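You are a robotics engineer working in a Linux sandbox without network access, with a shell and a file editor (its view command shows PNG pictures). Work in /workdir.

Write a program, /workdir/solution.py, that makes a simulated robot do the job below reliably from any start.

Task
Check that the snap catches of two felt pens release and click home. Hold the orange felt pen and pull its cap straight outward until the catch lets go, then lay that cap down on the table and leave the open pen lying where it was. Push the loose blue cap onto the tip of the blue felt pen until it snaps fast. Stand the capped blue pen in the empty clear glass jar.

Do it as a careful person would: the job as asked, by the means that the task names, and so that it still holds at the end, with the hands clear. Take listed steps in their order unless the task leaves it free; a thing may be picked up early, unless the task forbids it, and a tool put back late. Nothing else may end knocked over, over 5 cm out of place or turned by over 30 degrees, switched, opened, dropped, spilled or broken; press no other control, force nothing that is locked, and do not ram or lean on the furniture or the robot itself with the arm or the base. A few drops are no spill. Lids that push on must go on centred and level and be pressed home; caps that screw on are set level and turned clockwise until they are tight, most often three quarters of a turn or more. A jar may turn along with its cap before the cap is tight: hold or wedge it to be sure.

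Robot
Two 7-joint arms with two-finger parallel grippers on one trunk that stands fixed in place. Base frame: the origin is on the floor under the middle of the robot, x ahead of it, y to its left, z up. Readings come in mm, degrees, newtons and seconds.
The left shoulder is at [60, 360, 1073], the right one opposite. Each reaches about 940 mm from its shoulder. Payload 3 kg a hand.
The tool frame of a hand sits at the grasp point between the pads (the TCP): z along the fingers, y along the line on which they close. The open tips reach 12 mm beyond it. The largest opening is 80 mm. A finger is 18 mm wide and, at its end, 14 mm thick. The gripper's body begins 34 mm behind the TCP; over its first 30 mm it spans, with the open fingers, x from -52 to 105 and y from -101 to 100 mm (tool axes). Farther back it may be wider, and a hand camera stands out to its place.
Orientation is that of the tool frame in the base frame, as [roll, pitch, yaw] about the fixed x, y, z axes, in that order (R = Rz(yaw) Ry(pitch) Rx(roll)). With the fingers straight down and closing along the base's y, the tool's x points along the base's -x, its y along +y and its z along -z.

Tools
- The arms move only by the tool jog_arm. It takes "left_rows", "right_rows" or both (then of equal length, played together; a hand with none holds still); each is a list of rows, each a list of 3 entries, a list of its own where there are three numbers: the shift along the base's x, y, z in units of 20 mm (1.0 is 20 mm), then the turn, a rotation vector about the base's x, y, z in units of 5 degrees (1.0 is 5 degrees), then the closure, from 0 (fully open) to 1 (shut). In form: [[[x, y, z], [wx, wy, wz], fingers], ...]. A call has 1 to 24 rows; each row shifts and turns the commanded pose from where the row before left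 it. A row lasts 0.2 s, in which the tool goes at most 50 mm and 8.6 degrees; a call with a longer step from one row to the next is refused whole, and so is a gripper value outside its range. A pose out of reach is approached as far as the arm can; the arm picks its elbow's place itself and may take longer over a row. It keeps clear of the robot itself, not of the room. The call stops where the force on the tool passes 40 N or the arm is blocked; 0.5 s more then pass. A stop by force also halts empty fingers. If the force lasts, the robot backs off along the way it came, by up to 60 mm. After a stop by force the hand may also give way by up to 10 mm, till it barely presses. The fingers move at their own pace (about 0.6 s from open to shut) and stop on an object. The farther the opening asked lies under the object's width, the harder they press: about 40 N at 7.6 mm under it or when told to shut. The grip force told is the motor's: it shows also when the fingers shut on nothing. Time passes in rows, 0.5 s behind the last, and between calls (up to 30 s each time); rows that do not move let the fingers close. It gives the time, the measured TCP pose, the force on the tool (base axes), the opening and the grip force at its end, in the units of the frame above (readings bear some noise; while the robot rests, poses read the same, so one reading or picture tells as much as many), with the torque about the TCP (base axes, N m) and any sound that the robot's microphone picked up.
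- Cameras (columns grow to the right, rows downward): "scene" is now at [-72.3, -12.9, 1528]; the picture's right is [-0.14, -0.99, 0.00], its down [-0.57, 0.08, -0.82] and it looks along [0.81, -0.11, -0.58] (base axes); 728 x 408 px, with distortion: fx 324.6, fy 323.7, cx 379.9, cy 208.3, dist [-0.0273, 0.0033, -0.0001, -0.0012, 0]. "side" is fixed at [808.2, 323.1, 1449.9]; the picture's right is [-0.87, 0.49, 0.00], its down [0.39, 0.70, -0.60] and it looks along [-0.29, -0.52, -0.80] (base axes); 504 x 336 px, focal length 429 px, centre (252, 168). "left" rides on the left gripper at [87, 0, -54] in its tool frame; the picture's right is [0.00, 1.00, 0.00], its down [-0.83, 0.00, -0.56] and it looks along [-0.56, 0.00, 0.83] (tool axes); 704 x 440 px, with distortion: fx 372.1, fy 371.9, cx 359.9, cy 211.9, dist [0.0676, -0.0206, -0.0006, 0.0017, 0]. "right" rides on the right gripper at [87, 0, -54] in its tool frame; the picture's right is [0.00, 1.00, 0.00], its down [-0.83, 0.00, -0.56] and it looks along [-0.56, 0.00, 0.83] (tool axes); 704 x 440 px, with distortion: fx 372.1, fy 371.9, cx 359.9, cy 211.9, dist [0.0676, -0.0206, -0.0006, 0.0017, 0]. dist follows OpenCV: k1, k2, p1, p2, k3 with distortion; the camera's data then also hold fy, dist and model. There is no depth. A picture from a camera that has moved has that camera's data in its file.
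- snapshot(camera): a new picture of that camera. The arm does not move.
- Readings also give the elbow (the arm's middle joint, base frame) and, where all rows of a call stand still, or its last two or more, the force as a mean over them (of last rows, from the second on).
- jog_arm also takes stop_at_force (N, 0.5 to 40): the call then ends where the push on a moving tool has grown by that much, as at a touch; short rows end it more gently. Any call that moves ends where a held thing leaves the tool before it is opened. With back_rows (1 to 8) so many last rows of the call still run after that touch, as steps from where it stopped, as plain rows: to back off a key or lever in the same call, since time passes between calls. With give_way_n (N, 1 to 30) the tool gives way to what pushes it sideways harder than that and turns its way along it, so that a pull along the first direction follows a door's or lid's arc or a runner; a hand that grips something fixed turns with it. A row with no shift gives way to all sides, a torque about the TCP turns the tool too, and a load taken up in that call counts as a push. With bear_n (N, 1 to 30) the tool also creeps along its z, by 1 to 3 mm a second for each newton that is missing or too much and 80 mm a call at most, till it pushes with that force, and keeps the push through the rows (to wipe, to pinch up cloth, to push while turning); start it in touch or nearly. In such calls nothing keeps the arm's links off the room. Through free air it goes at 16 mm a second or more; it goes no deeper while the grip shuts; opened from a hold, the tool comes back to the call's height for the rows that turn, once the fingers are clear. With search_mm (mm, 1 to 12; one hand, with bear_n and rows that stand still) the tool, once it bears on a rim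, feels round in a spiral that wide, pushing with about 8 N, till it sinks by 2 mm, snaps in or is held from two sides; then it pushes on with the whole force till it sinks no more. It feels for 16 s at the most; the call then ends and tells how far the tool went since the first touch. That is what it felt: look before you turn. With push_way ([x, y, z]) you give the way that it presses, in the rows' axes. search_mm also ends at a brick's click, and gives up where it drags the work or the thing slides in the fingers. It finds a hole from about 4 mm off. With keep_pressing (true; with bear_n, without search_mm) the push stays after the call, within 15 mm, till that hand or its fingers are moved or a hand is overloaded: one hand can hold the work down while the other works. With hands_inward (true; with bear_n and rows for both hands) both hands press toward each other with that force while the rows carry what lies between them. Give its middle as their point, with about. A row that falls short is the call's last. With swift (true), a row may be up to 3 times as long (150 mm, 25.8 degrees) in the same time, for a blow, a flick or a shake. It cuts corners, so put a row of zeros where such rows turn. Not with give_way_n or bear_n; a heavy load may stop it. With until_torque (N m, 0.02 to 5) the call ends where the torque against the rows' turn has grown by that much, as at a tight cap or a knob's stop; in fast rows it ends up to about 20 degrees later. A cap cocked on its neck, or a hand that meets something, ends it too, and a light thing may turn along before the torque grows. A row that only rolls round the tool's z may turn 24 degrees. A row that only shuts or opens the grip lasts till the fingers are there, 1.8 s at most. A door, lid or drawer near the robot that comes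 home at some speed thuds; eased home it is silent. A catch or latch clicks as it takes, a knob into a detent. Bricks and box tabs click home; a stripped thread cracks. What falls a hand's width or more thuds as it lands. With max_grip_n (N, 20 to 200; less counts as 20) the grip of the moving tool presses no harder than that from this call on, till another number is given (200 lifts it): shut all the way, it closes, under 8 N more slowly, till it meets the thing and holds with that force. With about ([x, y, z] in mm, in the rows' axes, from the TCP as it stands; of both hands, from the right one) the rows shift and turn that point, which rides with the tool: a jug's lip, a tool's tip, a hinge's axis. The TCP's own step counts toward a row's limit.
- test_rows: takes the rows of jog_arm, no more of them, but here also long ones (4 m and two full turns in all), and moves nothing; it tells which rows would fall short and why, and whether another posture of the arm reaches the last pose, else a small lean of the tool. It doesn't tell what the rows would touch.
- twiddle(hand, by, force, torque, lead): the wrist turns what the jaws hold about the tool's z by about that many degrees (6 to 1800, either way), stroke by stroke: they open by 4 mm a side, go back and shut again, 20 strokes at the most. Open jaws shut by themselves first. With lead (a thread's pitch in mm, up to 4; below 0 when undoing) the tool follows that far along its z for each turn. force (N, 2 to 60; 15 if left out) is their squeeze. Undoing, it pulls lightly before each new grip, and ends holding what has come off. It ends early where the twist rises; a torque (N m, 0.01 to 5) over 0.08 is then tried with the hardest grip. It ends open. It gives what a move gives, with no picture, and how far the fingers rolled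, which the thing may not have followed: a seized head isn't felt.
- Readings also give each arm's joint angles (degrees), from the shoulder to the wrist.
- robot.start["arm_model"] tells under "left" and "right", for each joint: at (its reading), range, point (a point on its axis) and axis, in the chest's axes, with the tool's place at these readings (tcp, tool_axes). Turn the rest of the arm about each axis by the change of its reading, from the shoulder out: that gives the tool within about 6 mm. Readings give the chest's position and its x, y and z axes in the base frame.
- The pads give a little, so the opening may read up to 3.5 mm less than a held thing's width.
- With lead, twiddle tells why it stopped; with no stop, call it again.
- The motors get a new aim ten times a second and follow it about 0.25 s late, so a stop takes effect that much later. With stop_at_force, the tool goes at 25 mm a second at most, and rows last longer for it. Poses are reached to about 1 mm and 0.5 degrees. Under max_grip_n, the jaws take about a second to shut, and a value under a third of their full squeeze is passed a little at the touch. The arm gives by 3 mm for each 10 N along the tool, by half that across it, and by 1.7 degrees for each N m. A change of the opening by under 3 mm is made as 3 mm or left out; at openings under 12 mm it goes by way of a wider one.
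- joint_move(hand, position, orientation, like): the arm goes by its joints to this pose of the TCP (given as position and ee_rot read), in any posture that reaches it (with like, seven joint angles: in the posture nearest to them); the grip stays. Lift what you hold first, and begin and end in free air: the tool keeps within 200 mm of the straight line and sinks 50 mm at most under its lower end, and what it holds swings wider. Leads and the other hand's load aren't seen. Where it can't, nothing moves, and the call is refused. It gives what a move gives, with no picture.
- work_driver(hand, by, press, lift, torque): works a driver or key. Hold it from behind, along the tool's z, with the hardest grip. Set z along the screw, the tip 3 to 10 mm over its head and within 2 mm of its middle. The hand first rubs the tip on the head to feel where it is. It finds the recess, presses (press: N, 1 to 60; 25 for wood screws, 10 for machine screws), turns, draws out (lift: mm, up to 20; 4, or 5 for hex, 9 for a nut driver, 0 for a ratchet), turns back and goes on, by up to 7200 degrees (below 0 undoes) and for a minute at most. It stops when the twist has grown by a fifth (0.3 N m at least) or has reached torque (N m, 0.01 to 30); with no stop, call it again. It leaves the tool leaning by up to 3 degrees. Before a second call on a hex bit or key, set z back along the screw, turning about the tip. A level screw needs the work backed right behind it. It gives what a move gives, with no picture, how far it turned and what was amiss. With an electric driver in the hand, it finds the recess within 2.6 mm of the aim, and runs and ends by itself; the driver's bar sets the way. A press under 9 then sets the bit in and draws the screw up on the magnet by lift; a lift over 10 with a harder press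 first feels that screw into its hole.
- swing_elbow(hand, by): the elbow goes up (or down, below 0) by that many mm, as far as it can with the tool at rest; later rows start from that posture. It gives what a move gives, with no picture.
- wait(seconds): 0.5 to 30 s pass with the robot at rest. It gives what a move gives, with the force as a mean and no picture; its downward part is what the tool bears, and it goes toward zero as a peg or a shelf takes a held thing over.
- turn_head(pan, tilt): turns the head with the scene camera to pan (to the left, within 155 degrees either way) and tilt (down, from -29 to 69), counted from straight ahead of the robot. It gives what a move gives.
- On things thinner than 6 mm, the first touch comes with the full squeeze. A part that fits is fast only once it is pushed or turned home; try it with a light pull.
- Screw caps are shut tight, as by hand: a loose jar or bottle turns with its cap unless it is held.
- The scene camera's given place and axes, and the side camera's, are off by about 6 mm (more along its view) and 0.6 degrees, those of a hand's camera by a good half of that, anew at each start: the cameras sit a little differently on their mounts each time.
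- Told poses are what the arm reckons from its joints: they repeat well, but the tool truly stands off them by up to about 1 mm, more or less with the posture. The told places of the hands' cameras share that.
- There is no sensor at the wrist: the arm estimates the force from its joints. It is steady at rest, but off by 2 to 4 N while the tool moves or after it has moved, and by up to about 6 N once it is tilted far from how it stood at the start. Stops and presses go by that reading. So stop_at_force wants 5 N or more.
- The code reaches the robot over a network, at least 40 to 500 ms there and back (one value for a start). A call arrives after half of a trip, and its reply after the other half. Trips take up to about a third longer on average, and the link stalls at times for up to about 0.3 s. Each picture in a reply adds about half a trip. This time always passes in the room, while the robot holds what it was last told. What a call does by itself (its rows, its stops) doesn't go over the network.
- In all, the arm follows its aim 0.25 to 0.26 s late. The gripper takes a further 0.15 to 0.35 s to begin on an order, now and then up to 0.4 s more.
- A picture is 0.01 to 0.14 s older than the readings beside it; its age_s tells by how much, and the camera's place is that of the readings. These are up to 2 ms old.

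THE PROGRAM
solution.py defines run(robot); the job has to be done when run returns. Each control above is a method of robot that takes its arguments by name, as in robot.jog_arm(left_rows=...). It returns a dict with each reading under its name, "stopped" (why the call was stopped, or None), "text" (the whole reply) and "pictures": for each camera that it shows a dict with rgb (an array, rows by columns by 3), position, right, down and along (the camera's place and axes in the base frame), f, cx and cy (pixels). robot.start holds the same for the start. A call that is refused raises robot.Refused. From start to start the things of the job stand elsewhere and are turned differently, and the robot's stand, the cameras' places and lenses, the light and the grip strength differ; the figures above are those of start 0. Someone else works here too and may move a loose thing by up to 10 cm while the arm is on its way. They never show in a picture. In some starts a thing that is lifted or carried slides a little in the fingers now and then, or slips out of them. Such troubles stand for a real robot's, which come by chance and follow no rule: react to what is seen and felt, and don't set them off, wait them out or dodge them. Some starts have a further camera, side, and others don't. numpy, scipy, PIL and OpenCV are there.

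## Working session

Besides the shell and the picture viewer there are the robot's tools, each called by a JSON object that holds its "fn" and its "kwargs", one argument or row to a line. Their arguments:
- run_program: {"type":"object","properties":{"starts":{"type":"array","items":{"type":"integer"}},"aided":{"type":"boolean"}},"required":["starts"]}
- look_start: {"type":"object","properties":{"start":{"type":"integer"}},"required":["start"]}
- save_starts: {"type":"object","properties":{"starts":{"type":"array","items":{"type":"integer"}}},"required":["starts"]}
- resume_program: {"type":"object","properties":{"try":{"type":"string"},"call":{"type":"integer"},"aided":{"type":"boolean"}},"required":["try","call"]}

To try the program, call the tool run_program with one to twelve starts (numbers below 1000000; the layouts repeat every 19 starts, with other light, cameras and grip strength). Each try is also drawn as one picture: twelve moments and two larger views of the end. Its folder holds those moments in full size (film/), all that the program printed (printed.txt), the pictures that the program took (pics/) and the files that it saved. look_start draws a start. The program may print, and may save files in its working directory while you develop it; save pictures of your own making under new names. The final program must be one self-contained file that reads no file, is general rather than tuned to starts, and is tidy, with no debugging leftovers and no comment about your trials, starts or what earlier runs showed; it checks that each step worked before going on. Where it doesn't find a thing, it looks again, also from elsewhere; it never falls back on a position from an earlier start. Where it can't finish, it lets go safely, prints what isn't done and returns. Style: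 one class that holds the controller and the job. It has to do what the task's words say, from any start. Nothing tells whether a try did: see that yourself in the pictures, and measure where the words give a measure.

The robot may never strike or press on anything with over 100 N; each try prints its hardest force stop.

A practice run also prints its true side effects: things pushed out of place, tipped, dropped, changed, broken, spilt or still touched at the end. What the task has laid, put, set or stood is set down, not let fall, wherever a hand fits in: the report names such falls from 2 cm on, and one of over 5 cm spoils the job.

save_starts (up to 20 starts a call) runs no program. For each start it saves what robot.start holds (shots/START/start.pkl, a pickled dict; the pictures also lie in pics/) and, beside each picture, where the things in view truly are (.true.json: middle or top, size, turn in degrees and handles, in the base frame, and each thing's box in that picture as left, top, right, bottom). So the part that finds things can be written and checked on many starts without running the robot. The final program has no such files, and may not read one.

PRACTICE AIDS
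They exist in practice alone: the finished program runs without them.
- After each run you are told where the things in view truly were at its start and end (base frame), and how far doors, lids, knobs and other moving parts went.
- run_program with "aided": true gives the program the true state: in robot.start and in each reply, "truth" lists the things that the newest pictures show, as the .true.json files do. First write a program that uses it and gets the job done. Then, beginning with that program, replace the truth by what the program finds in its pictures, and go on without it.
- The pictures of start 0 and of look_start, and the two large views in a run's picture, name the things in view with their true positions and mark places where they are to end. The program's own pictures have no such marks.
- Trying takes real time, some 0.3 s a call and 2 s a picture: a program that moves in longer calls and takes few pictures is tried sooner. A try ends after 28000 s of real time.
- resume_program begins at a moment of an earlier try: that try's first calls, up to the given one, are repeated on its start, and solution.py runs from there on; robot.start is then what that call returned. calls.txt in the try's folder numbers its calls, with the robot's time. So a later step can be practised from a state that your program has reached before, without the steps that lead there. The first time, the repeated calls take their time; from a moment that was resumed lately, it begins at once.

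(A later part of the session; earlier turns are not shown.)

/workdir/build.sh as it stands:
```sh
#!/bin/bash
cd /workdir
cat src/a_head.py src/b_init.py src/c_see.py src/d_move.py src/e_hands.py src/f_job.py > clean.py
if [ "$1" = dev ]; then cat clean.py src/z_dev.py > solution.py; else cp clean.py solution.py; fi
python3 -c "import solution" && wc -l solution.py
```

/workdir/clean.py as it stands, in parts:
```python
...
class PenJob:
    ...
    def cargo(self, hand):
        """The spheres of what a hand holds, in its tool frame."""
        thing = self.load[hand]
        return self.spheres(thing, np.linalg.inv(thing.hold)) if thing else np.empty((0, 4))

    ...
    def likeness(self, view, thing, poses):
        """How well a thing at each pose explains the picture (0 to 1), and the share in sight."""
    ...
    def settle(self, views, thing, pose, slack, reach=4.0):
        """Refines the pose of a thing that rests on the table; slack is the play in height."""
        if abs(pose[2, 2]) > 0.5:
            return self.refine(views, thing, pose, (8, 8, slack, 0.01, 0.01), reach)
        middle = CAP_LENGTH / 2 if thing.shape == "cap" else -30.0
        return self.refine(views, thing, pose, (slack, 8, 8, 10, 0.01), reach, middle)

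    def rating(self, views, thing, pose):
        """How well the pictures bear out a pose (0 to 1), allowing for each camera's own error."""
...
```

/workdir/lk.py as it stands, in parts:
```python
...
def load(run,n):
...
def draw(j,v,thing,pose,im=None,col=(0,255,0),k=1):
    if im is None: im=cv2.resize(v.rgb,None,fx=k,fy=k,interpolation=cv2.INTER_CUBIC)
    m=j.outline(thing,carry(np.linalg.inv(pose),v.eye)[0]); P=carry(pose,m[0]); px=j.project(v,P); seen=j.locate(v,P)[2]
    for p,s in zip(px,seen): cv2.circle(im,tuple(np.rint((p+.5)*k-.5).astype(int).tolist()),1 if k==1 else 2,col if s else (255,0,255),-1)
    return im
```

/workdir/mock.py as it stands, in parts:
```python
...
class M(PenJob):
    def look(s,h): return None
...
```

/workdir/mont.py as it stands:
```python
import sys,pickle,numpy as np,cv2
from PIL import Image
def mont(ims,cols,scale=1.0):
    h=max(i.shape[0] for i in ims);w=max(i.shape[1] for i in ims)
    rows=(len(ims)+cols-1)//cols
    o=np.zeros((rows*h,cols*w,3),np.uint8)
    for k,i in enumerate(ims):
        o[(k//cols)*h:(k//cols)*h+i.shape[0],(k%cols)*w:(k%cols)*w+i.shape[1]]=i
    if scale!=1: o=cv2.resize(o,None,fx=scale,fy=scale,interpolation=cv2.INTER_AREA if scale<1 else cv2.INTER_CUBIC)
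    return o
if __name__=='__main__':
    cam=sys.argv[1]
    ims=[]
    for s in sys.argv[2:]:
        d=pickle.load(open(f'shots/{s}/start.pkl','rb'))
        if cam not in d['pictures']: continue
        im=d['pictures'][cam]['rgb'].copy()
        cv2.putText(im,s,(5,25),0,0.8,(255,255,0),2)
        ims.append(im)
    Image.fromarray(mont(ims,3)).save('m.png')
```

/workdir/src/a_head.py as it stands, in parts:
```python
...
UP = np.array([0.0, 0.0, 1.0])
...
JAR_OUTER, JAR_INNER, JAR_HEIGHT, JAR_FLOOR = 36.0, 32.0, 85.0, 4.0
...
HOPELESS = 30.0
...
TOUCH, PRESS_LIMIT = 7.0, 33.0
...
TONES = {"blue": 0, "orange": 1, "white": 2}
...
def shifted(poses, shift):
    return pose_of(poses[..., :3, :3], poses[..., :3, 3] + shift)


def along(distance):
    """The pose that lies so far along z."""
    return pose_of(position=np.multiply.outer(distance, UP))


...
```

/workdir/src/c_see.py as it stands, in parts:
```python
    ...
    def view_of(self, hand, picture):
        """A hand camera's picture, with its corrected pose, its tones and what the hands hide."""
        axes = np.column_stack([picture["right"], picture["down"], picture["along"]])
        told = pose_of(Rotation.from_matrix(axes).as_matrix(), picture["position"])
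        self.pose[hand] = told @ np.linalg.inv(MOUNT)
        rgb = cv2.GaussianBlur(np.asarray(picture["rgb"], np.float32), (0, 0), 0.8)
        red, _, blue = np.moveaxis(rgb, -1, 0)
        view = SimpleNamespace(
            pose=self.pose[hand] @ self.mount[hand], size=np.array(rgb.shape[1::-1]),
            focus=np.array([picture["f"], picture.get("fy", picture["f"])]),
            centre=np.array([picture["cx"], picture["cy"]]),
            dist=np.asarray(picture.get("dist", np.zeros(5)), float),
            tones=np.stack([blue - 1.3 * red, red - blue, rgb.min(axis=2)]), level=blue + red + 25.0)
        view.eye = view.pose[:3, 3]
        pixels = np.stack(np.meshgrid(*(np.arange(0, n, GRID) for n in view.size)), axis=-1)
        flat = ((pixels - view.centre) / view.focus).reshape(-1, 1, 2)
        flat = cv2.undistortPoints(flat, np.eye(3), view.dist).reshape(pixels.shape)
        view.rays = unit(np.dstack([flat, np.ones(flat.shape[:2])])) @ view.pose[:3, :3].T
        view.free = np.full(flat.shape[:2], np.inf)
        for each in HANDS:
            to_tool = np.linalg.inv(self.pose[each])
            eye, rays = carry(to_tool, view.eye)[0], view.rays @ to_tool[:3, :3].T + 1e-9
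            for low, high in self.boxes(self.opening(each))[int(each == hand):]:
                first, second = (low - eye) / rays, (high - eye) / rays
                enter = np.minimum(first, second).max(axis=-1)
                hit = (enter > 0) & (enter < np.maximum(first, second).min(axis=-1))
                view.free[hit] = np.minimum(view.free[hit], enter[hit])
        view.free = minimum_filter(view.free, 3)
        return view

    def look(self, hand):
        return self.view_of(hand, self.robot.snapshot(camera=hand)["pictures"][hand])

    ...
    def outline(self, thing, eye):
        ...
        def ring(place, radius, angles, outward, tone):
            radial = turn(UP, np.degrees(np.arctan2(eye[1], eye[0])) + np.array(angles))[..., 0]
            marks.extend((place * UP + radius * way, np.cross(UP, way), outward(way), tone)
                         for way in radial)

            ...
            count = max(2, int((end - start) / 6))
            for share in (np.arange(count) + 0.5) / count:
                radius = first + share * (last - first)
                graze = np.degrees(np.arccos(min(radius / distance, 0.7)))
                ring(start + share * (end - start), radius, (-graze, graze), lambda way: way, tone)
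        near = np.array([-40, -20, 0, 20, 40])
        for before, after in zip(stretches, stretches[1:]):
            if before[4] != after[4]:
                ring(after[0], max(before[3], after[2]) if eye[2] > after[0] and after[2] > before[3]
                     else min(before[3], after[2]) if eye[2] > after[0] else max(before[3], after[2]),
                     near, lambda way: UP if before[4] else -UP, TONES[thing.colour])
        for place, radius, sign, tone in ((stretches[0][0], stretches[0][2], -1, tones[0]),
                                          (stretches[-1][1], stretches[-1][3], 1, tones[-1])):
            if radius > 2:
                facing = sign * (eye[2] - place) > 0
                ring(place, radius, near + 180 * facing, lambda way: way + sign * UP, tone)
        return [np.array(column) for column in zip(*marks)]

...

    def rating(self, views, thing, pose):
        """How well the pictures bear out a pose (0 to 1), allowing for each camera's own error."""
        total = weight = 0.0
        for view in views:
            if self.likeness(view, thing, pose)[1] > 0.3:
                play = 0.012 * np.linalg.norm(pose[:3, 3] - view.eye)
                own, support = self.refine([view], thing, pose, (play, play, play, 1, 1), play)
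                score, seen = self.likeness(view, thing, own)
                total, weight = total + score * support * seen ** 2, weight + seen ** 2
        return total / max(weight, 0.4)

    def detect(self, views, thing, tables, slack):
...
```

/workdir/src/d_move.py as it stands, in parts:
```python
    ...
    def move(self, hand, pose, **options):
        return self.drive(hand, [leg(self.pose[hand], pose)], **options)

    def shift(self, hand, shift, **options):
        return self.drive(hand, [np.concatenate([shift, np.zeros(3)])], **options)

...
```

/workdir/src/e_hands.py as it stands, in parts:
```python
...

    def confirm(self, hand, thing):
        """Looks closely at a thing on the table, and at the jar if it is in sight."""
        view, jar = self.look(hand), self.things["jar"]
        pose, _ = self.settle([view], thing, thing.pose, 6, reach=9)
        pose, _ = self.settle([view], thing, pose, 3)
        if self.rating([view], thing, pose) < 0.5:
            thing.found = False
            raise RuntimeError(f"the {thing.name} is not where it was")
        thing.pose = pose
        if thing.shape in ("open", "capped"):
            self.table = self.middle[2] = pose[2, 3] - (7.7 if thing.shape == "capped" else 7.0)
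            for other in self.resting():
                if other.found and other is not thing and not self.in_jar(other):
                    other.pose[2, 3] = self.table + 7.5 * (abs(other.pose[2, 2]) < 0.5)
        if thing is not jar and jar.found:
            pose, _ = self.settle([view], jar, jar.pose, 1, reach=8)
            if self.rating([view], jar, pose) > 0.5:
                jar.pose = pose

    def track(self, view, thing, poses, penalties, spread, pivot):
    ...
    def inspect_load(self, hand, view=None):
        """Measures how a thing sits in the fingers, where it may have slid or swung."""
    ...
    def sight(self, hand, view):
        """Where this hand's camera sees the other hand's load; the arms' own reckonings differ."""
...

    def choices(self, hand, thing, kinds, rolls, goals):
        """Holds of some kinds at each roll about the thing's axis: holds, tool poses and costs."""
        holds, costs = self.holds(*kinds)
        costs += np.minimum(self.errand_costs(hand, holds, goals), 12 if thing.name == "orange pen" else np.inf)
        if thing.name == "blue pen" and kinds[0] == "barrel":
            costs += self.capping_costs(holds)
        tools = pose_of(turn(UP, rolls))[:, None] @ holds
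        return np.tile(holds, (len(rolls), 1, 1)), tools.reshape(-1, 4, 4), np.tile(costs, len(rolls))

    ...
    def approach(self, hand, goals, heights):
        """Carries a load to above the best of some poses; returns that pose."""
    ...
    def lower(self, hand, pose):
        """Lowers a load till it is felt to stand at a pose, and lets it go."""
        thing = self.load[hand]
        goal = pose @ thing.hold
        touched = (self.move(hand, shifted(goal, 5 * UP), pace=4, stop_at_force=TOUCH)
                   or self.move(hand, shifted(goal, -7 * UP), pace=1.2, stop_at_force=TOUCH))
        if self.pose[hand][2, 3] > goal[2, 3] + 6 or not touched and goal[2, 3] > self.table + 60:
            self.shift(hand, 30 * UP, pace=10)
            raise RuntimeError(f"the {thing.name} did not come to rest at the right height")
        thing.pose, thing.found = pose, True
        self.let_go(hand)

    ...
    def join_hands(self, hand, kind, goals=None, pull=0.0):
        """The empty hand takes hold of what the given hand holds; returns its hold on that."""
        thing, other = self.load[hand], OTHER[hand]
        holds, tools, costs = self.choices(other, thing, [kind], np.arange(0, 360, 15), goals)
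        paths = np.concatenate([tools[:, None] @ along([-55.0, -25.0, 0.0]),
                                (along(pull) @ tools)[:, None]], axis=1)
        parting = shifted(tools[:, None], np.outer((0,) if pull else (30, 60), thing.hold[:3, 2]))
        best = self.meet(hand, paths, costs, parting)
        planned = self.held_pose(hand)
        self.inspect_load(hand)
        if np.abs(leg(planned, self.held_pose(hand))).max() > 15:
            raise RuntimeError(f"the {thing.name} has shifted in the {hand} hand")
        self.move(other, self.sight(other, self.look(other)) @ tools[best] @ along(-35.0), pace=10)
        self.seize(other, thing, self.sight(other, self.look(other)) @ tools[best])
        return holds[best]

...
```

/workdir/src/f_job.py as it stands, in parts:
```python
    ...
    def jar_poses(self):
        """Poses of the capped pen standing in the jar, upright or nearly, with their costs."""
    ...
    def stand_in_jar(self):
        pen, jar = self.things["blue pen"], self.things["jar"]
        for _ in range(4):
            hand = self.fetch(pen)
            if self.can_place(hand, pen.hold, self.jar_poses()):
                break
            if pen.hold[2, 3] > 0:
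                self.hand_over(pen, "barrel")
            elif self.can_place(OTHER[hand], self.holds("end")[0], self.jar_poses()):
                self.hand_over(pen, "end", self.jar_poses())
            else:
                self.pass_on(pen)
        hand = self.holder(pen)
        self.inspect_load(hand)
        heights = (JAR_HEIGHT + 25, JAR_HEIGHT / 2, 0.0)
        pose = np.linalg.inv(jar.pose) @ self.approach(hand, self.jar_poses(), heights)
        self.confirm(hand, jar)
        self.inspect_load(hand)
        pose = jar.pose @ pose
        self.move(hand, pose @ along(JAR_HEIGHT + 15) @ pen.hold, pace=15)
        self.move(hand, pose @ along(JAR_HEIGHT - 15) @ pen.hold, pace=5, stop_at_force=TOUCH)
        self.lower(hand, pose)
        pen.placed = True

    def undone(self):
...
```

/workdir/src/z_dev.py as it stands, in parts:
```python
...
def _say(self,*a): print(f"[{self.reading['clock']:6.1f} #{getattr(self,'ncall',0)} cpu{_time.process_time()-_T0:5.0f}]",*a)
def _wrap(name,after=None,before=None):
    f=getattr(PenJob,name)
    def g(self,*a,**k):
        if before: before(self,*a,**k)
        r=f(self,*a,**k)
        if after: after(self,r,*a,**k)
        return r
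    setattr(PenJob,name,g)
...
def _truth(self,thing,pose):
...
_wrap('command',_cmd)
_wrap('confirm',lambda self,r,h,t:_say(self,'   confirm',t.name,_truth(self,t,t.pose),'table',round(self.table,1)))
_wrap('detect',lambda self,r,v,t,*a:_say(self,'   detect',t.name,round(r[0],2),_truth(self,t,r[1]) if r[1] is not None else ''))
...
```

```bash
cd /workdir; cat lk.py show.py; cat mock.py
```

```text
import pickle,glob,sys,os,numpy as np
from types import SimpleNamespace as NS
from PIL import Image
exec(open('clean.py').read())
np.set_printoptions(suppress=True,linewidth=200)
def load(run,n):
    f=f'{run}/look{n:03d}.pkl'; d=pickle.load(open(f,'rb'))
    j=PenJob.__new__(PenJob); j.__dict__.update(d['state']); j.reading=d['reading']; j.views=[]
    st=pickle.load(open('shots/0/start.pkl','rb'))
    j.shoulder={h:np.array([60,360*SIDE[h],1073.]) for h in HANDS}
    pics=sorted(glob.glob(f'{run}/pics/*_{d["hand"]}.png')); looks=[g for g in sorted(glob.glob(f'{run}/look*.pkl')) if pickle.load(open(g,'rb'))['hand']==d['hand']]
    pic=dict(d['pic']); pic['rgb']=np.array(Image.open(pics[1+looks.index(f)]).convert('RGB'))
    v=j.view_of(d['hand'],pic); v.rgb=pic['rgb']
    return j,v,d
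def draw(j,v,thing,pose,im=None,col=(0,255,0),k=1):
    if im is None: im=cv2.resize(v.rgb,None,fx=k,fy=k,interpolation=cv2.INTER_CUBIC)
    m=j.outline(thing,carry(np.linalg.inv(pose),v.eye)[0]); P=carry(pose,m[0]); px=j.project(v,P); seen=j.locate(v,P)[2]
    for p,s in zip(px,seen): cv2.circle(im,tuple(np.rint((p+.5)*k-.5).astype(int).tolist()),1 if k==1 else 2,col if s else (255,0,255),-1)
    return im
import sys,numpy as np,cv2,os
from PIL import Image
from mont import mont
# usage: show.py cols scale files...
ims=[]
for f in sys.argv[3:]:
    im=np.array(Image.open(f).convert('RGB')); cv2.putText(im,os.path.basename(f)[:-4],(5,20),0,0.6,(255,255,0),2); ims.append(im)
Image.fromarray(mont(ims,int(sys.argv[1]),float(sys.argv[2]))).save('m.png')
import sys,pickle,json,glob,time,numpy as np
from types import SimpleNamespace as NS
exec(open('clean.py').read())
np.set_printoptions(suppress=True,linewidth=200)
def truth(s):
    T={}
    for f in glob.glob(f'shots/{s}/pics/*.true.json'):
        for t in json.load(open(f))['things']:
            if t['name']=='felt pen': T['orange pen' if t['centre'][1]>0 else 'blue pen']=np.array(t['centre'])
            if 'top' in t: T['jar']=np.array(t['top'])-[0,0,4]
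    T['blue cap']=T['blue pen']+[-16,70,-7]
    return T
class R:
    class Refused(Exception): pass
    def __init__(s,d):
        s.start=d; s.pose={h:pose_of(Rotation.from_euler('xyz',d[h+'_ee_rot'],degrees=True).as_matrix(),d[h+'_position']) for h in HANDS}
        s.op={h:80. for h in HANDS}; s.t=0; s.calls=0
    def rd(s,stopped=None):
        o={'stopped':stopped,'heard':'pop','clock':s.t,'text':''}
        for h in HANDS:
            o[h+'_position']=s.pose[h][:3,3].copy();o[h+'_ee_rot']=Rotation.from_matrix(s.pose[h][:3,:3]).as_euler('xyz',degrees=True);o[h+'_opening']=s.op[h];o[h+'_contact_force']=[0,0,0]
        return o
    def jog_arm(s,**k):
        s.calls+=1
        for h in HANDS:
            for sh,w,c in k.get(h+'_rows',[]):
                assert np.linalg.norm(sh)*20<=50 and np.linalg.norm(w)*5<=8.6
                s.pose[h]=pose_of(turn(np.array(w)*5,1)@s.pose[h][:3,:3],s.pose[h][:3,3]+np.array(sh)*20); s.op[h]=max(13,80*(1-c)); s.t+=.2
        s.t+=.8
        return s.rd('touch' if k.get('stop_at_force') and np.linalg.norm(sh)*20<1.3 else None)
    def test_rows(s,**k):
        h=list(k)[0][:-5]; P=follow(s.pose[h],[np.r_[np.array(a)*20,np.array(b)*5] for a,b,c in k[h+'_rows']])
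        d,b,r=s.job.wrist(h,P)
        return {'text':'every row is in reach' if d.max()<719 and np.abs(r).max()<163 else 'short'}
class M(PenJob):
    def look(s,h): return None
    def find_table(s):
        s.table=720.; s.middle=(s.T['orange pen']+s.T['blue pen'])/2-[0,0,7]
    def search(s,t):
        if t.pose is None: t.pose=s.P[t.name]
        t.found=True; return True
    def confirm(s,h,t): pass
    def inspect_load(s,h,v=None): return 1
    def sight(s,h,v): return s.held_pose(OTHER[h])
    def raise_elbow(s,h): pass
    def pass_on(s,*a): s.log.append('PASS'); return super().pass_on(*a)
    def rating(s,*a): return 1
    def free_spots(s,*a): s.views=[]; p,c=super().free_spots(*a); return p,c-20
    def press_home(s,h,seat): s.move(h,seat@s.load[h].hold); return True
    def lower(s,h,pose):
        t=s.load[h]; s.move(h,pose@t.hold); t.pose,t.found=pose,True; s.let_go(h)
    def hand_over(s,t,k,g=None):
        s.log.append('HANDOVER'); return super().hand_over(t,k,g)
    def travel(s,h,paths,costs,purpose):
        r=super().travel(h,paths,costs,purpose)
        if 'free' not in purpose:
            w=s.wrist(h,s.pose[h]); s.log.append(f'{h[0]}:{costs[r]:.0f}')
            if V: print('  ',h,purpose,f'cost {costs[r]:.1f} (min {costs.min():.1f})',s.pose[h][:3,3].round(),'z',s.pose[h][:3,2].round(2),'x',s.pose[h][:3,0].round(2),f'd {w[0]:.0f} bend {w[1]:.0f} q7 {w[2]-45:.0f}')
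        return r
V=False
def setup(s,rng=None):
    d=pickle.load(open(f'shots/{s}/start.pkl','rb')); r=R(d); j=M(r); r.job=j; j.T=T=truth(s); j.log=[]
    j.P={n:lying(T[n]-[31.7,0,0],180) if 'pen' in n else pose_of(position=T[n]) for n in T}
    return j
if __name__=='__main__':
    V='v' in sys.argv
    for s in [int(a) for a in sys.argv[1:] if a.isdigit()]:
        j=setup(s); t=time.time(); j.run(); print(s,' '.join(j.log),f'sim {j.robot.t:.0f}s calls {j.robot.calls} cpu {time.time()-t:.0f}s',flush=True)
```

```bash
cd /workdir; cat > t4.py <<'E'
from lk import *
from mont import mont
ims=[]
for run,n,names in (('runs/008_start0',114,['jar']),('runs/008_start9',111,['jar']),('runs/008_start9',130,['orange pen']),('runs/008_start9',127,['orange pen'])):
    j,v,d=load(run,n)
    im=None
    for nm in names:
        t=j.things[nm]; im=draw(j,v,t,t.pose,im)
        p,s=j.settle([v],t,t.pose,6,reach=9); p,s=j.settle([v],t,p,3)
        print(nm,p[:3,3],s,j.likeness(v,t,p),j.rating([v],t,p))
    ims.append(im)
Image.fromarray(mont(ims,2,1)).save('m.png')
E
python3 t4.py
```

```text
jar [ 737.54821345 -106.14816706  723.6752601 ] 0.8333333333333334 (np.float64(0.8317529678344726), np.float64(0.5)) 0.42305221160252887
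jar [784.17432101  50.07062999 720.50544315] 0.8837209302325582 (np.float64(0.85), np.float64(0.6666666666666666)) 0.7488095238095238
orange pen [632.43820532 150.92263811 725.60386925] 0.5 (np.float64(0.10000000397364298), np.float64(1.0)) 0.05000000198682149
orange pen [635.50981355 150.08772637 727.99891752] 0.0 (np.float64(0.0), np.float64(0.0)) 0.0
```

View /workdir/m.png

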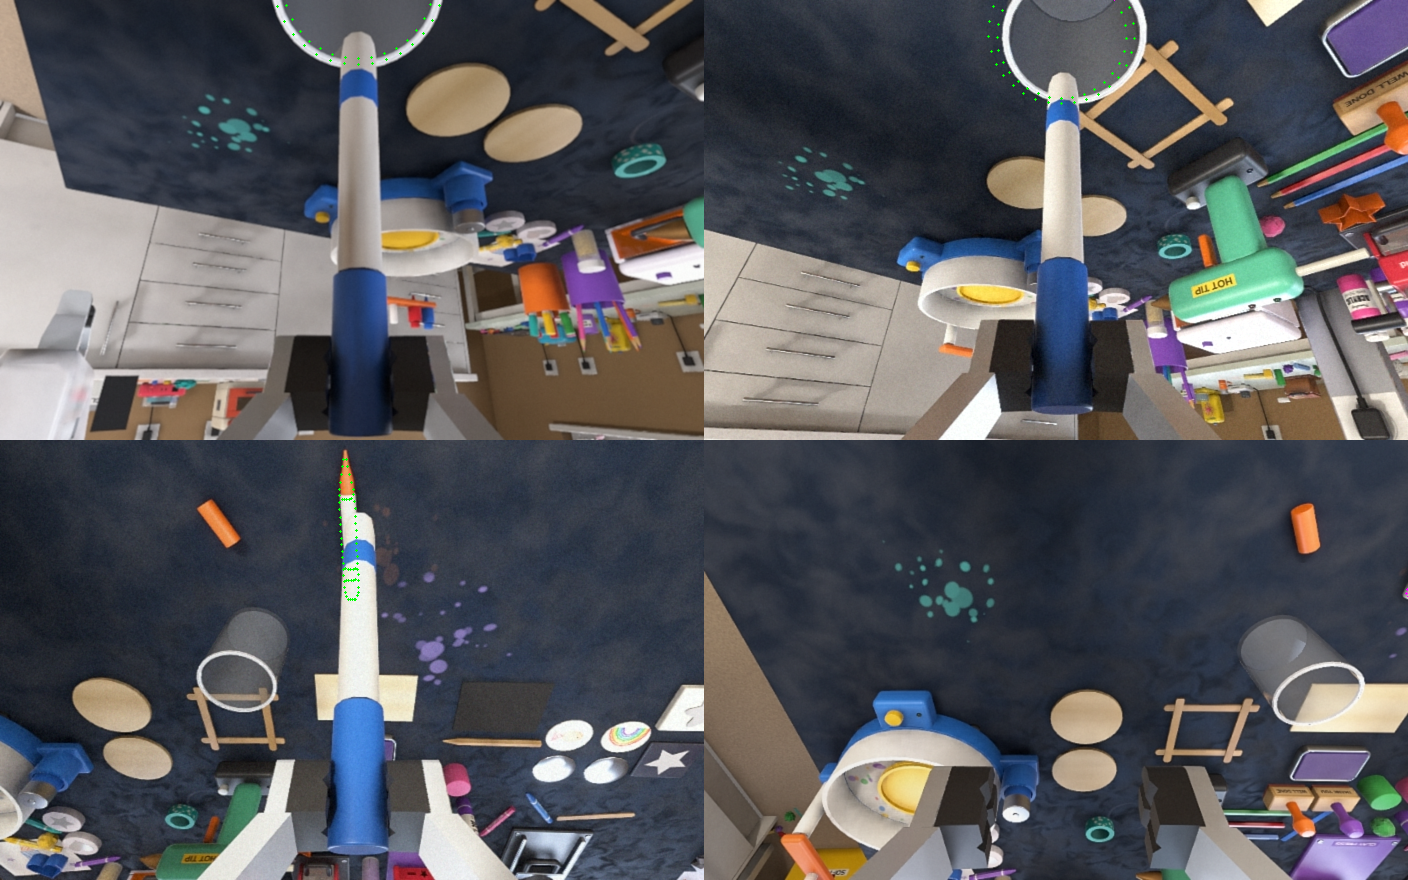

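```bash
cd /workdir; cp -r src src_v1; python3 - <<'E'
import re
def sub(f,a,b):
    s=open(f).read(); assert s.count(a)==1,(f,a,s.count(a)); open(f,'w').write(s.replace(a,b))
# occlusion by loads
sub('src/c_see.py','''                view.free[hit] = np.minimum(view.free[hit], enter[hit])
''','''                view.free[hit] = np.minimum(view.free[hit], enter[hit])
            for sphere in self.cargo(each):  # a load hides only what lies well behind it
                depth = rays @ (sphere[:3] - eye)
                hit = (depth > 0) & (np.sum((sphere[:3] - eye) ** 2) - depth ** 2 < sphere[3] ** 2)
                view.free[hit] = np.minimum(view.free[hit], depth[hit] + 45)
''')
sub('src/c_see.py','''                ring(after[0], max(before[3], after[2]) if eye[2] > after[0] and after[2] > before[3]
                     else min(before[3], after[2]) if eye[2] > after[0] else max(before[3], after[2]),
                     near, lambda way: UP if before[4] else -UP, TONES[thing.colour])
''','''                ring(after[0], after[2] if eye[2] > after[0] else before[3], near,
                     lambda way: UP if before[4] else -UP, TONES[thing.colour])
''')
sub('src/c_see.py','''        return total / max(weight, 0.4)
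''','''        return total / max(weight, floor)
''')
sub('src/c_see.py','def rating(self, views, thing, pose):','def rating(self, views, thing, pose, floor=0.4):')
sub('src/e_hands.py','''    def choices(self, hand, thing, kinds, rolls, goals):''','''    def choices(self, hand, thing, kinds, rolls, goals, limit=HOPELESS):''')
sub('src/e_hands.py','''12 if thing.name == "orange pen" else np.inf)''','limit)')
sub('src/e_hands.py','''self.choices(other, thing, [kind], np.arange(0, 360, 15), goals)''','''self.choices(other, thing, [kind], np.arange(0, 360, 15), goals,
                                           12.0 if pull else HOPELESS)''')
sub('src/e_hands.py','''        touched = (self.move(hand, shifted(goal, 5 * UP), pace=4, stop_at_force=TOUCH)
                   or self.move(hand, shifted(goal, -7 * UP), pace=1.2, stop_at_force=TOUCH))
        if self.pose[hand][2, 3] > goal[2, 3] + 6 or not touched and goal[2, 3] > self.table + 60:
''','''        touched = (self.move(hand, shifted(goal, 7 * UP), pace=4, stop_at_force=TOUCH)
                   or self.move(hand, shifted(goal, -16 * UP), pace=1.2, stop_at_force=TOUCH))
        if not touched or self.pose[hand][2, 3] > goal[2, 3] + 7:
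''')
sub('src/e_hands.py','''    def confirm(self, hand, thing):
        """Looks closely at a thing on the table, and at the jar if it is in sight."""
        view, jar = self.look(hand), self.things["jar"]
        pose, _ = self.settle([view], thing, thing.pose, 6, reach=9)
        pose, _ = self.settle([view], thing, pose, 3)
        if self.rating([view], thing, pose) < 0.5:
            thing.found = False
            raise RuntimeError(f"the {thing.name} is not where it was")
        thing.pose = pose
        if thing.shape in ("open", "capped"):
            self.table = self.middle[2] = pose[2, 3] - (7.7 if thing.shape == "capped" else 7.0)
''','''    def is_there(self, view, thing):
        """Whether a picture shows a thing about where it is thought to rest; updates its pose."""
        pose, _ = self.settle([view], thing, thing.pose, 6, reach=9)
        pose, _ = self.settle([view], thing, pose, 3)
        thing.found = self.rating([view], thing, pose, 0.16) > 0.5
        if thing.found:
            thing.pose = pose
        return thing.found

    def confirm(self, hand, thing):
        """Looks closely at a thing on the table, and at the jar if it is in sight."""
        view, jar = self.look(hand), self.things["jar"]
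        if not self.is_there(view, thing):
            raise RuntimeError(f"the {thing.name} is not where it was")
        if thing.shape != "cap":
            self.table = self.middle[2] = thing.pose[2, 3] - (7.7 if thing.shape == "capped" else 7.0)
''')
sub('src/e_hands.py','''        if thing is not jar and jar.found:
            pose, _ = self.settle([view], jar, jar.pose, 1, reach=8)
            if self.rating([view], jar, pose) > 0.5:
                jar.pose = pose
''','''        if jar.found:
            pose, _ = self.settle([view], jar, jar.pose, 1, reach=8)
            if self.rating([view], jar, pose) > 0.5:
                jar.pose = pose
''')
sub('src/f_job.py','''        pose = np.linalg.inv(jar.pose) @ self.approach(hand, self.jar_poses(), heights)
        self.confirm(hand, jar)
        self.inspect_load(hand)
        pose = jar.pose @ pose
        self.move(hand, pose @ along(JAR_HEIGHT + 15) @ pen.hold, pace=15)
        self.move(hand, pose @ along(JAR_HEIGHT - 15) @ pen.hold, pace=5, stop_at_force=TOUCH)
        self.lower(hand, pose)
        pen.placed = True
''','''        stand = np.linalg.inv(jar.pose) @ self.approach(hand, self.jar_poses(), heights)
        for height in (JAR_HEIGHT + 10, JAR_HEIGHT - 25, 20.0, 10.0):
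            view = self.look(hand)
            self.inspect_load(hand, view)
            if (self.likeness(view, jar, jar.pose)[1] > 0.35 and not self.is_there(view, jar)
                    or self.move(hand, jar.pose @ along(height) @ stand @ pen.hold, pace=5,
                                 stop_at_force=TOUCH)):
                self.shift(hand, (JAR_HEIGHT + 15 - height) * UP, pace=10)
                raise RuntimeError("the jar is not where it was")
        self.lower(hand, jar.pose @ stand)
        pen.placed = True
''')
sub('src/z_dev.py',"_wrap('confirm',lambda self,r,h,t:_say(self,'   confirm',t.name,_truth(self,t,t.pose),'table',round(self.table,1)))",
"_wrap('is_there',lambda self,r,v,t:_say(self,'   there',r,t.name,_truth(self,t,t.pose),'table',round(self.table,1)))")
sub('mock.py','''    def rating(s,*a): return 1
''','''    def rating(s,*a): return 1
    def likeness(s,*a): return 1,1
    def is_there(s,*a): return True
''')
sub('mock.py','def inspect_load(s,h,v=None): return 1','def inspect_load(s,h,v=None): return 1')
E
./build.sh dev; (python3 mock.py 10 3 15 | uniq)
```

```text
1307 solution.py
The job is done.
10 l:10 l:10 l:16 r:14 l:2 PASS r:4 l:16 l:15 l:7 r:2 r:2 l:3 l:2 r:3 l:1 l:0 sim 145s calls 76 cpu 6s
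The job is done.
3 l:2 l:2 l:4 r:2 r:2 l:1 r:2 r:2 PASS r:4 l:3 l:3 r:3 r:2 l:1 r:1 r:0 sim 135s calls 77 cpu 4s
The job is done.
15 l:2 l:2 l:4 r:2 r:5 l:3 r:2 r:2 PASS r:6 l:3 l:3 r:3 r:3 l:1 r:1 r:0 sim 146s calls 78 cpu 4s
```

```bash
cd /workdir; echo "SETBACKS = 5" >> src/z_dev.py; ./build.sh dev
```

```text
1308 solution.py
```

{"fn": "run_program", "kwargs": {
  "starts": [0,1,2,3,4,5,6,7,8,9,10,11],
  "aided": true
}}

```text
start 0: the program ran to its end; ended at 183 s after 140 calls; force stops 0; side effects: none; picture: runs/009_start0/film.png
truly, at the start (base frame, mm): felt pen middle [666.0, 96.0, 727.0], turned -90.0 degrees; felt pen middle [666.0, -200.0, 727.0], turned -90.0 degrees; water jar top [740.0, -109.0, 724.0], turned -16.0 degrees; felt pen lid middle [615.0, 94.0, 728.0], turned -90.0 degrees; felt pen lid middle [650.0, -130.0, 739.0], turned -90.0 degrees; water jar middle [740.0, -109.0, 762.0], turned -16.0 degrees; blank plywood gift tag middle [880.0, 118.0, 721.0], turned -90.0 degrees
truly, at the end (base frame, mm): felt pen middle [664.0, 99.0, 727.0], turned -87.0 degrees; felt pen middle [738.0, -107.0, 788.0], turned -63.0 degrees; water jar top [740.0, -109.0, 724.0], turned -16.0 degrees; felt pen lid middle [737.0, -107.0, 840.0], turned -76.0 degrees; water jar middle [740.0, -109.0, 762.0], turned -16.0 degrees; felt pen lid middle [668.0, 15.0, 728.0], turned 0.0 degrees; blank plywood gift tag middle [880.0, 118.0, 721.0], turned -90.0 degrees; wooden disc middle [896.0, -202.0, 722.0], turned -90.0 degrees
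truly, parts that move: spin art machine on-off key slides from 0 (shut) to 4 (open) mm: -0 at the start, -0 to -0 on the way, -0 at the end; glue gun on-off key slides from 0 (shut) to 4 (open) mm: -0 at the start, -0 to -0 on the way, -0 at the end; spin art machine turntable turns from 0 (shut) to 360 (open) degrees: 0 at the start, 0 to 0 on the way, 0 at the end; glue gun trigger slides from 0 (shut) to 8 (open) mm: -0 at the start, -0 to -0 on the way, -0 at the end; spin art machine paint arm turns from 0 (shut) to 90 (open) degrees: 0 at the start, 0 to 0 on the way, 0 at the end
other posture of the arm reaches the last pose)
[ 155.9 #121 cpu   10]    travel left to set the blue pen down cost 1.4 (min 0.9) [ 738. -107.  959.] z [ 0.44 -0.25 -0.86] x [-0.75  0.43 -0.51] d 644 bend 48 q7 7 q [ -6  68  67  75 -81  50  40]
[ 155.9 #122 cpu   10]    inspect left blue pen sup 0.98 change [-0.1 -0.   0.1  0.   0.  -0. ] at [ 737.9 -107.4  897.9] ax [-0.  0.  1.] err [-1.1  0.6  0.9] (felt pen tilt 0 own 0.4)
[ 158.2 #124 cpu   10]    inspect left blue pen sup 0.97 change [ 0.1 -0.  -0.1 -0.  -0.   0. ] at [ 739.3 -106.9  882.2] ax [-0.  0.  1.] err [-0.7  0.1  1.2] (felt pen tilt 0 own 0.5)
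[ 158.2 #124 cpu   10]    there True jar at [ 736.1 -107.   766.5] ax [-0.  0.  1.] err [-3.9  2.   4. ] table 719.5
[ 161.2 #126 cpu   10]    inspect left blue pen sup 1.00 change [-0.1  0.   0.1  0.   0.  -0. ] at [ 736.  -106.9  852.1] ax [ 0.01 -0.01  1.  ] err [-1.   0.1  1.1] (felt pen tilt 0 own 0.6)
[ 161.2 #126 cpu   10]    there True jar at [ 736.3 -107.4  765.5] ax [-0.  0.  1.] err [-3.7  1.6  3. ] table 719.5
[ 164.6 #128 cpu   11]    inspect left blue pen sup 0.82 change [ 0.4 -0.  -0.3 -0.   0.4  0. ] at [ 735.3 -107.4  810.7] ax [ 0.01 -0.    1.  ] err [-1.7  0.6  0.7] (felt pen tilt 0 own 0.6)
[ 164.6 #128 cpu   11]    there True jar at [ 736.3 -107.5  764.6] ax [-0.  0.  1.] err [-3.7  1.5  2.1] table 719.5
[ 166.8 #129 cpu   11] >> lower left
[ 167.8 #131 cpu   11]    stopped stopped in row 13 (left hand): the force on the tool changed by as much as was asked; the commanded pose now lies on the row's line, as far along as the tool got heard None
[ 171.2 #131 cpu   11]    let go left [ 735.8 -107.1  850.1] [1.3, 0.9, 1.9] [ 736.1 -107.4  820.6]
[ 174.4 #133 cpu   11] >> survey
[ 177.2 #135 cpu   11]    travel left to a free place cost 0.0 (min 0.0) [553. 131. 986.] z [ 0.01 -0.   -1.  ] x [-1.    0.   -0.01] d 469 bend 90 q7 25 q [-54  46  89 122 -51  67  59]
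[ 182.4 #139 cpu   11]    travel right to a free place cost 0.0 (min 0.0) [ 562. -129.  988.] z [ 0. -0. -1.] x [-1.  0. -0.] d 480 bend 90 q7 25 q [ 17   6   8 124  -1  50  26]
[ 182.4 #140 cpu   11]    detect orange pen 1.0 at [664.  102.1 726.9] ax [-1.   -0.05 -0.  ] err [ 0.   3.1 -0.1] (felt pen tilt 90 own 90.0)
[ 182.4 #140 cpu   11]    detect orange cap 1.0 at [665.8  16.  728.6] ax [ 0.  1. -0.] err [-2.2  1.   0.6] (felt pen lid tilt 90 own 90.0)
[ 182.4 #140 cpu   12]    detect jar 0.87 at [ 734.7 -108.4  765.8] ax [-0. -0.  1.] err [-5.3  0.6  3.3]
The job is done.

start 1: the program ran to its end; ended at 84 s after 91 calls; force stops 0; side effects: felt pen was pushed out of place; felt pen/cap is still touched; picture: runs/009_start1/film.png
truly, at the start (base frame, mm): felt pen middle [716.0, 146.0, 727.0], turned -90.0 degrees; felt pen middle [716.0, -150.0, 727.0], turned -90.0 degrees; water jar top [743.0, 218.0, 724.0], turned 79.0 degrees; felt pen lid middle [700.0, -80.0, 739.0], turned -90.0 degrees; water jar middle [743.0, 218.0, 762.0], turned 79.0 degrees; felt pen lid middle [665.0, 144.0, 728.0], turned -90.0 degrees; wooden disc middle [946.0, -152.0, 722.0], turned -90.0 degrees; spin art machine on-off key middle [913.0, -371.0, 755.0], slid to -0.0 (shut 0.0, open 4.0); rechargeable cell middle [1035.0, -239.0, 768.0], turned -90.0 degrees; blank plywood gift tag middle [930.0, 168.0, 721.0], turned -90.0 degrees; scratch art board middle [942.0, 340.0, 721.0], turned -90.0 degrees; craft stick frame middle [970.0, 0.0, 722.0], turned -90.0 degrees; wooden disc middle [1046.0, -152.0, 722.0], turned -90.0 degrees
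truly, at the end (base frame, mm): felt pen middle [745.0, -2.0, 851.0], turned -103.0 degrees; felt pen middle [716.0, -150.0, 727.0], turned -90.0 degrees; water jar top [743.0, 218.0, 724.0], turned 79.0 degrees; felt pen lid middle [696.0, 12.0, 847.0], turned -103.0 degrees; felt pen lid middle [700.0, -80.0, 739.0], turned -90.0 degrees; water jar middle [743.0, 218.0, 762.0], turned 79.0 degrees; wooden disc middle [946.0, -152.0, 722.0], turned -90.0 degrees; craft stick frame middle [970.0, 0.0, 722.0], turned -90.0 degrees; blank plywood gift tag middle [930.0, 168.0, 721.0], turned -90.0 degrees; glue gun trigger middle [1075.0, -26.0, 812.0], slid to -0.0 (shut 0.0, open 8.0); wooden disc middle [1046.0, -152.0, 722.0], turned -90.0 degrees; glue gun middle [1075.0, -7.0, 796.0], turned -90.0 degrees; rechargeable cell middle [1035.0, -239.0, 768.0], turned -90.0 degrees; glue gun on-off key middle [1075.0, -29.0, 753.0], slid to -0.0 (shut 0.0, open 4.0); spin art machine on-off key middle [913.0, -371.0, 755.0], slid to -0.0 (shut 0.0, open 4.0); ink pad middle [1022.0, 168.0, 726.0], turned -90.0 degrees
truly, parts that move: spin art machine on-off key slides from 0 (shut) to 4 (open) mm: -0 at the start, -0 to -0 on the way, -0 at the end; spin art machine turntable turns from 0 (shut) to 360 (open) degrees: 0 at the start, 0 to 0 on the way, 0 at the end; glue gun on-off key slides from 0 (shut) to 4 (open) mm: -0 at the start, -0 to -0 on the way, -0 at the end; glue gun trigger slides from 0 (shut) to 8 (open) mm: -0 at the start, -0 to -0 on the way, -0 at the end
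 z [-0.09 -0.73 -0.68] x [-0.97  0.23 -0.11] d 597 bend 70 q7 -19 q [-17  55  45  94  19  37 -20]
[  69.3 #74 cpu   14]    travel right to the orange pen cost 14.2 (min 14.2) [734. -55. 880.] z [ 0.25  0.64 -0.73] x [-0.78  0.58  0.24] d 570 bend 48 q7 35 q [-10  46  38 100  33  16  24]
[  69.3 #75 cpu   14]    inspect left orange pen sup 0.63 change [-0.2  0.  -0.3  0.  -0.6  0. ] at [732.5  -1.7 840.2] ax [-0.79  0.57  0.23] err [-15.5 -16.7 -19.8] (felt pen tilt 96 own 76.6)
Setback: the right hand's camera can't make out the orange pen.
[  69.3 #76 cpu   14] >> free_hands
[  69.3 #76 cpu   14]    let go right [733.  -55.9 880.1] [1.0, -0.8, 0.0] 
[  71.0 #77 cpu   14] >> survey
[  73.0 #79 cpu   14]    travel left to a free place cost 0.0 (min 0.0) [605. 134. 981.] z [-0.01 -0.01 -1.  ] x [-1.    0.01  0.01] d 516 bend 89 q7 22 q [  0  14  24 116  -7  52  27]
[  75.5 #82 cpu   14]    travel right to a free place cost 0.0 (min 0.0) [ 595. -138.  972.] z [-0.   -0.01 -1.  ] x [-1.   -0.01  0.  ] d 503 bend 88 q7 22 q [ -1  13  24 118  -7  50  27]
[  75.5 #83 cpu   15]    detect blue pen 0.99 at [ 716.2 -151.   725.2] ax [-1.   -0.01  0.  ] err [ 0.2 -1.  -1.8] (felt pen tilt 90 own 90.0)
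[  75.5 #83 cpu   15]    detect blue cap 1.0 at [702.2 -80.6 737.6] ax [-0.  0.  1.] err [ 2.2 -0.6 -1.4] (felt pen lid tilt 0 own 0.0)
[  75.5 #83 cpu   15]    detect jar 1.0 at [738.  216.8 765.9] ax [-0. -0.  1.] err [-5.  -1.2  3.4]
[  75.5 #83 cpu   15] >> pull_cap_off
[  75.5 #83 cpu   15] >> meet left
[  79.3 #85 cpu   16]    travel right to a free place cost 0.0 (min 0.0) [ 698. -290.  897.] z [-0.01  0.01 -1.  ] x [-1.   -0.    0.01] d 556 bend 79 q7 6 q [ -9  29  16 106 -10  47  12]
[  81.3 #87 cpu   16]    travel left to meet the other cost 15.4 (min 15.4) [694.  15. 850.] z [-0.13 -0.71 -0.69] x [-0.96  0.26 -0.09] d 607 bend 70 q7 -18 q [-14  56  43  91  18  40 -18]
[  83.8 #89 cpu   17]    travel right to the orange pen cost 14.2 (min 14.2) [731. -72. 870.] z [ 0.25  0.65 -0.72] x [-0.77  0.58  0.26] d 565 bend 49 q7 34 q [-14  48  41 102  30  15  25]
[  83.8 #90 cpu   17]    inspect left orange pen sup 0.86 change [-0.1 -0.1  0.2  0.1  0.1  0.1] at [729.1 -18.4 831.4] ax [-0.77  0.58  0.26] err [-15.9 -16.4 -19.6] (felt pen tilt 94 own 74.8)
Setback: the right hand's camera can't make out the orange pen.
Not done: pulling the orange cap off; laying the orange cap down; laying the orange pen back; snapping the blue cap on; standing the blue pen in the jar.

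start 2: the program ran to its end; ended at 215 s after 144 calls; force stops 0; side effects: none; picture: runs/009_start2/film.png
truly, at the start (base frame, mm): felt pen middle [316.0, 146.0, 727.0], turned -90.0 degrees; felt pen middle [316.0, -150.0, 727.0], turned -90.0 degrees; water jar top [468.0, 64.0, 724.0], turned -171.0 degrees; rechargeable cell middle [635.0, -239.0, 768.0], turned -90.0 degrees; wooden disc middle [546.0, -152.0, 722.0], turned -90.0 degrees; spin art machine on-off key middle [513.0, -371.0, 755.0], slid to -0.0 (shut 0.0, open 4.0); spin art machine turntable middle [635.0, -365.0, 758.0], turned to 0.0 degrees (shut 0.0, open 360.0); scratch art board middle [542.0, 340.0, 721.0], turned -90.0 degrees; wooden disc middle [646.0, -152.0, 722.0], turned -90.0 degrees; spin art machine middle [617.0, -356.0, 769.0], turned -90.0 degrees; wooden stylus middle [602.0, 340.0, 724.0], turned -90.0 degrees; glue gun trigger middle [675.0, -26.0, 812.0], slid to -0.0 (shut 0.0, open 8.0); glue stick lid middle [742.0, 324.0, 796.0], turned -147.0 degrees; clay slug middle [670.0, 300.0, 735.0], turned -90.0 degrees; clay slug middle [670.0, 248.0, 735.0], turned -90.0 degrees; glue gun middle [675.0, -7.0, 796.0], turned -90.0 degrees
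truly, at the end (base frame, mm): felt pen middle [315.0, 149.0, 727.0], turned -87.0 degrees; felt pen middle [472.0, 65.0, 788.0], turned -31.0 degrees; water jar top [468.0, 64.0, 724.0], turned -171.0 degrees; felt pen lid middle [471.0, 64.0, 840.0], turned -160.0 degrees; felt pen lid middle [316.0, 48.0, 728.0], turned 121.0 degrees; water jar middle [468.0, 64.0, 762.0], turned -171.0 degrees
truly, parts that move: spin art machine on-off key slides from 0 (shut) to 4 (open) mm: -0 at the start, -0 to -0 on the way, -0 at the end; spin art machine turntable turns from 0 (shut) to 360 (open) degrees: 0 at the start, 0 to 0 on the way, 0 at the end; glue gun trigger slides from 0 (shut) to 8 (open) mm: -0 at the start, -0 to -0 on the way, -0 at the end; glue gun on-off key slides from 0 (shut) to 4 (open) mm: -0 at the start, -0 to -0 on the way, -0 at the end; spin art machine paint arm turns from 0 (shut) to 90 (open) degrees: 0 at the start, 0 to 0 on the way, 0 at the end
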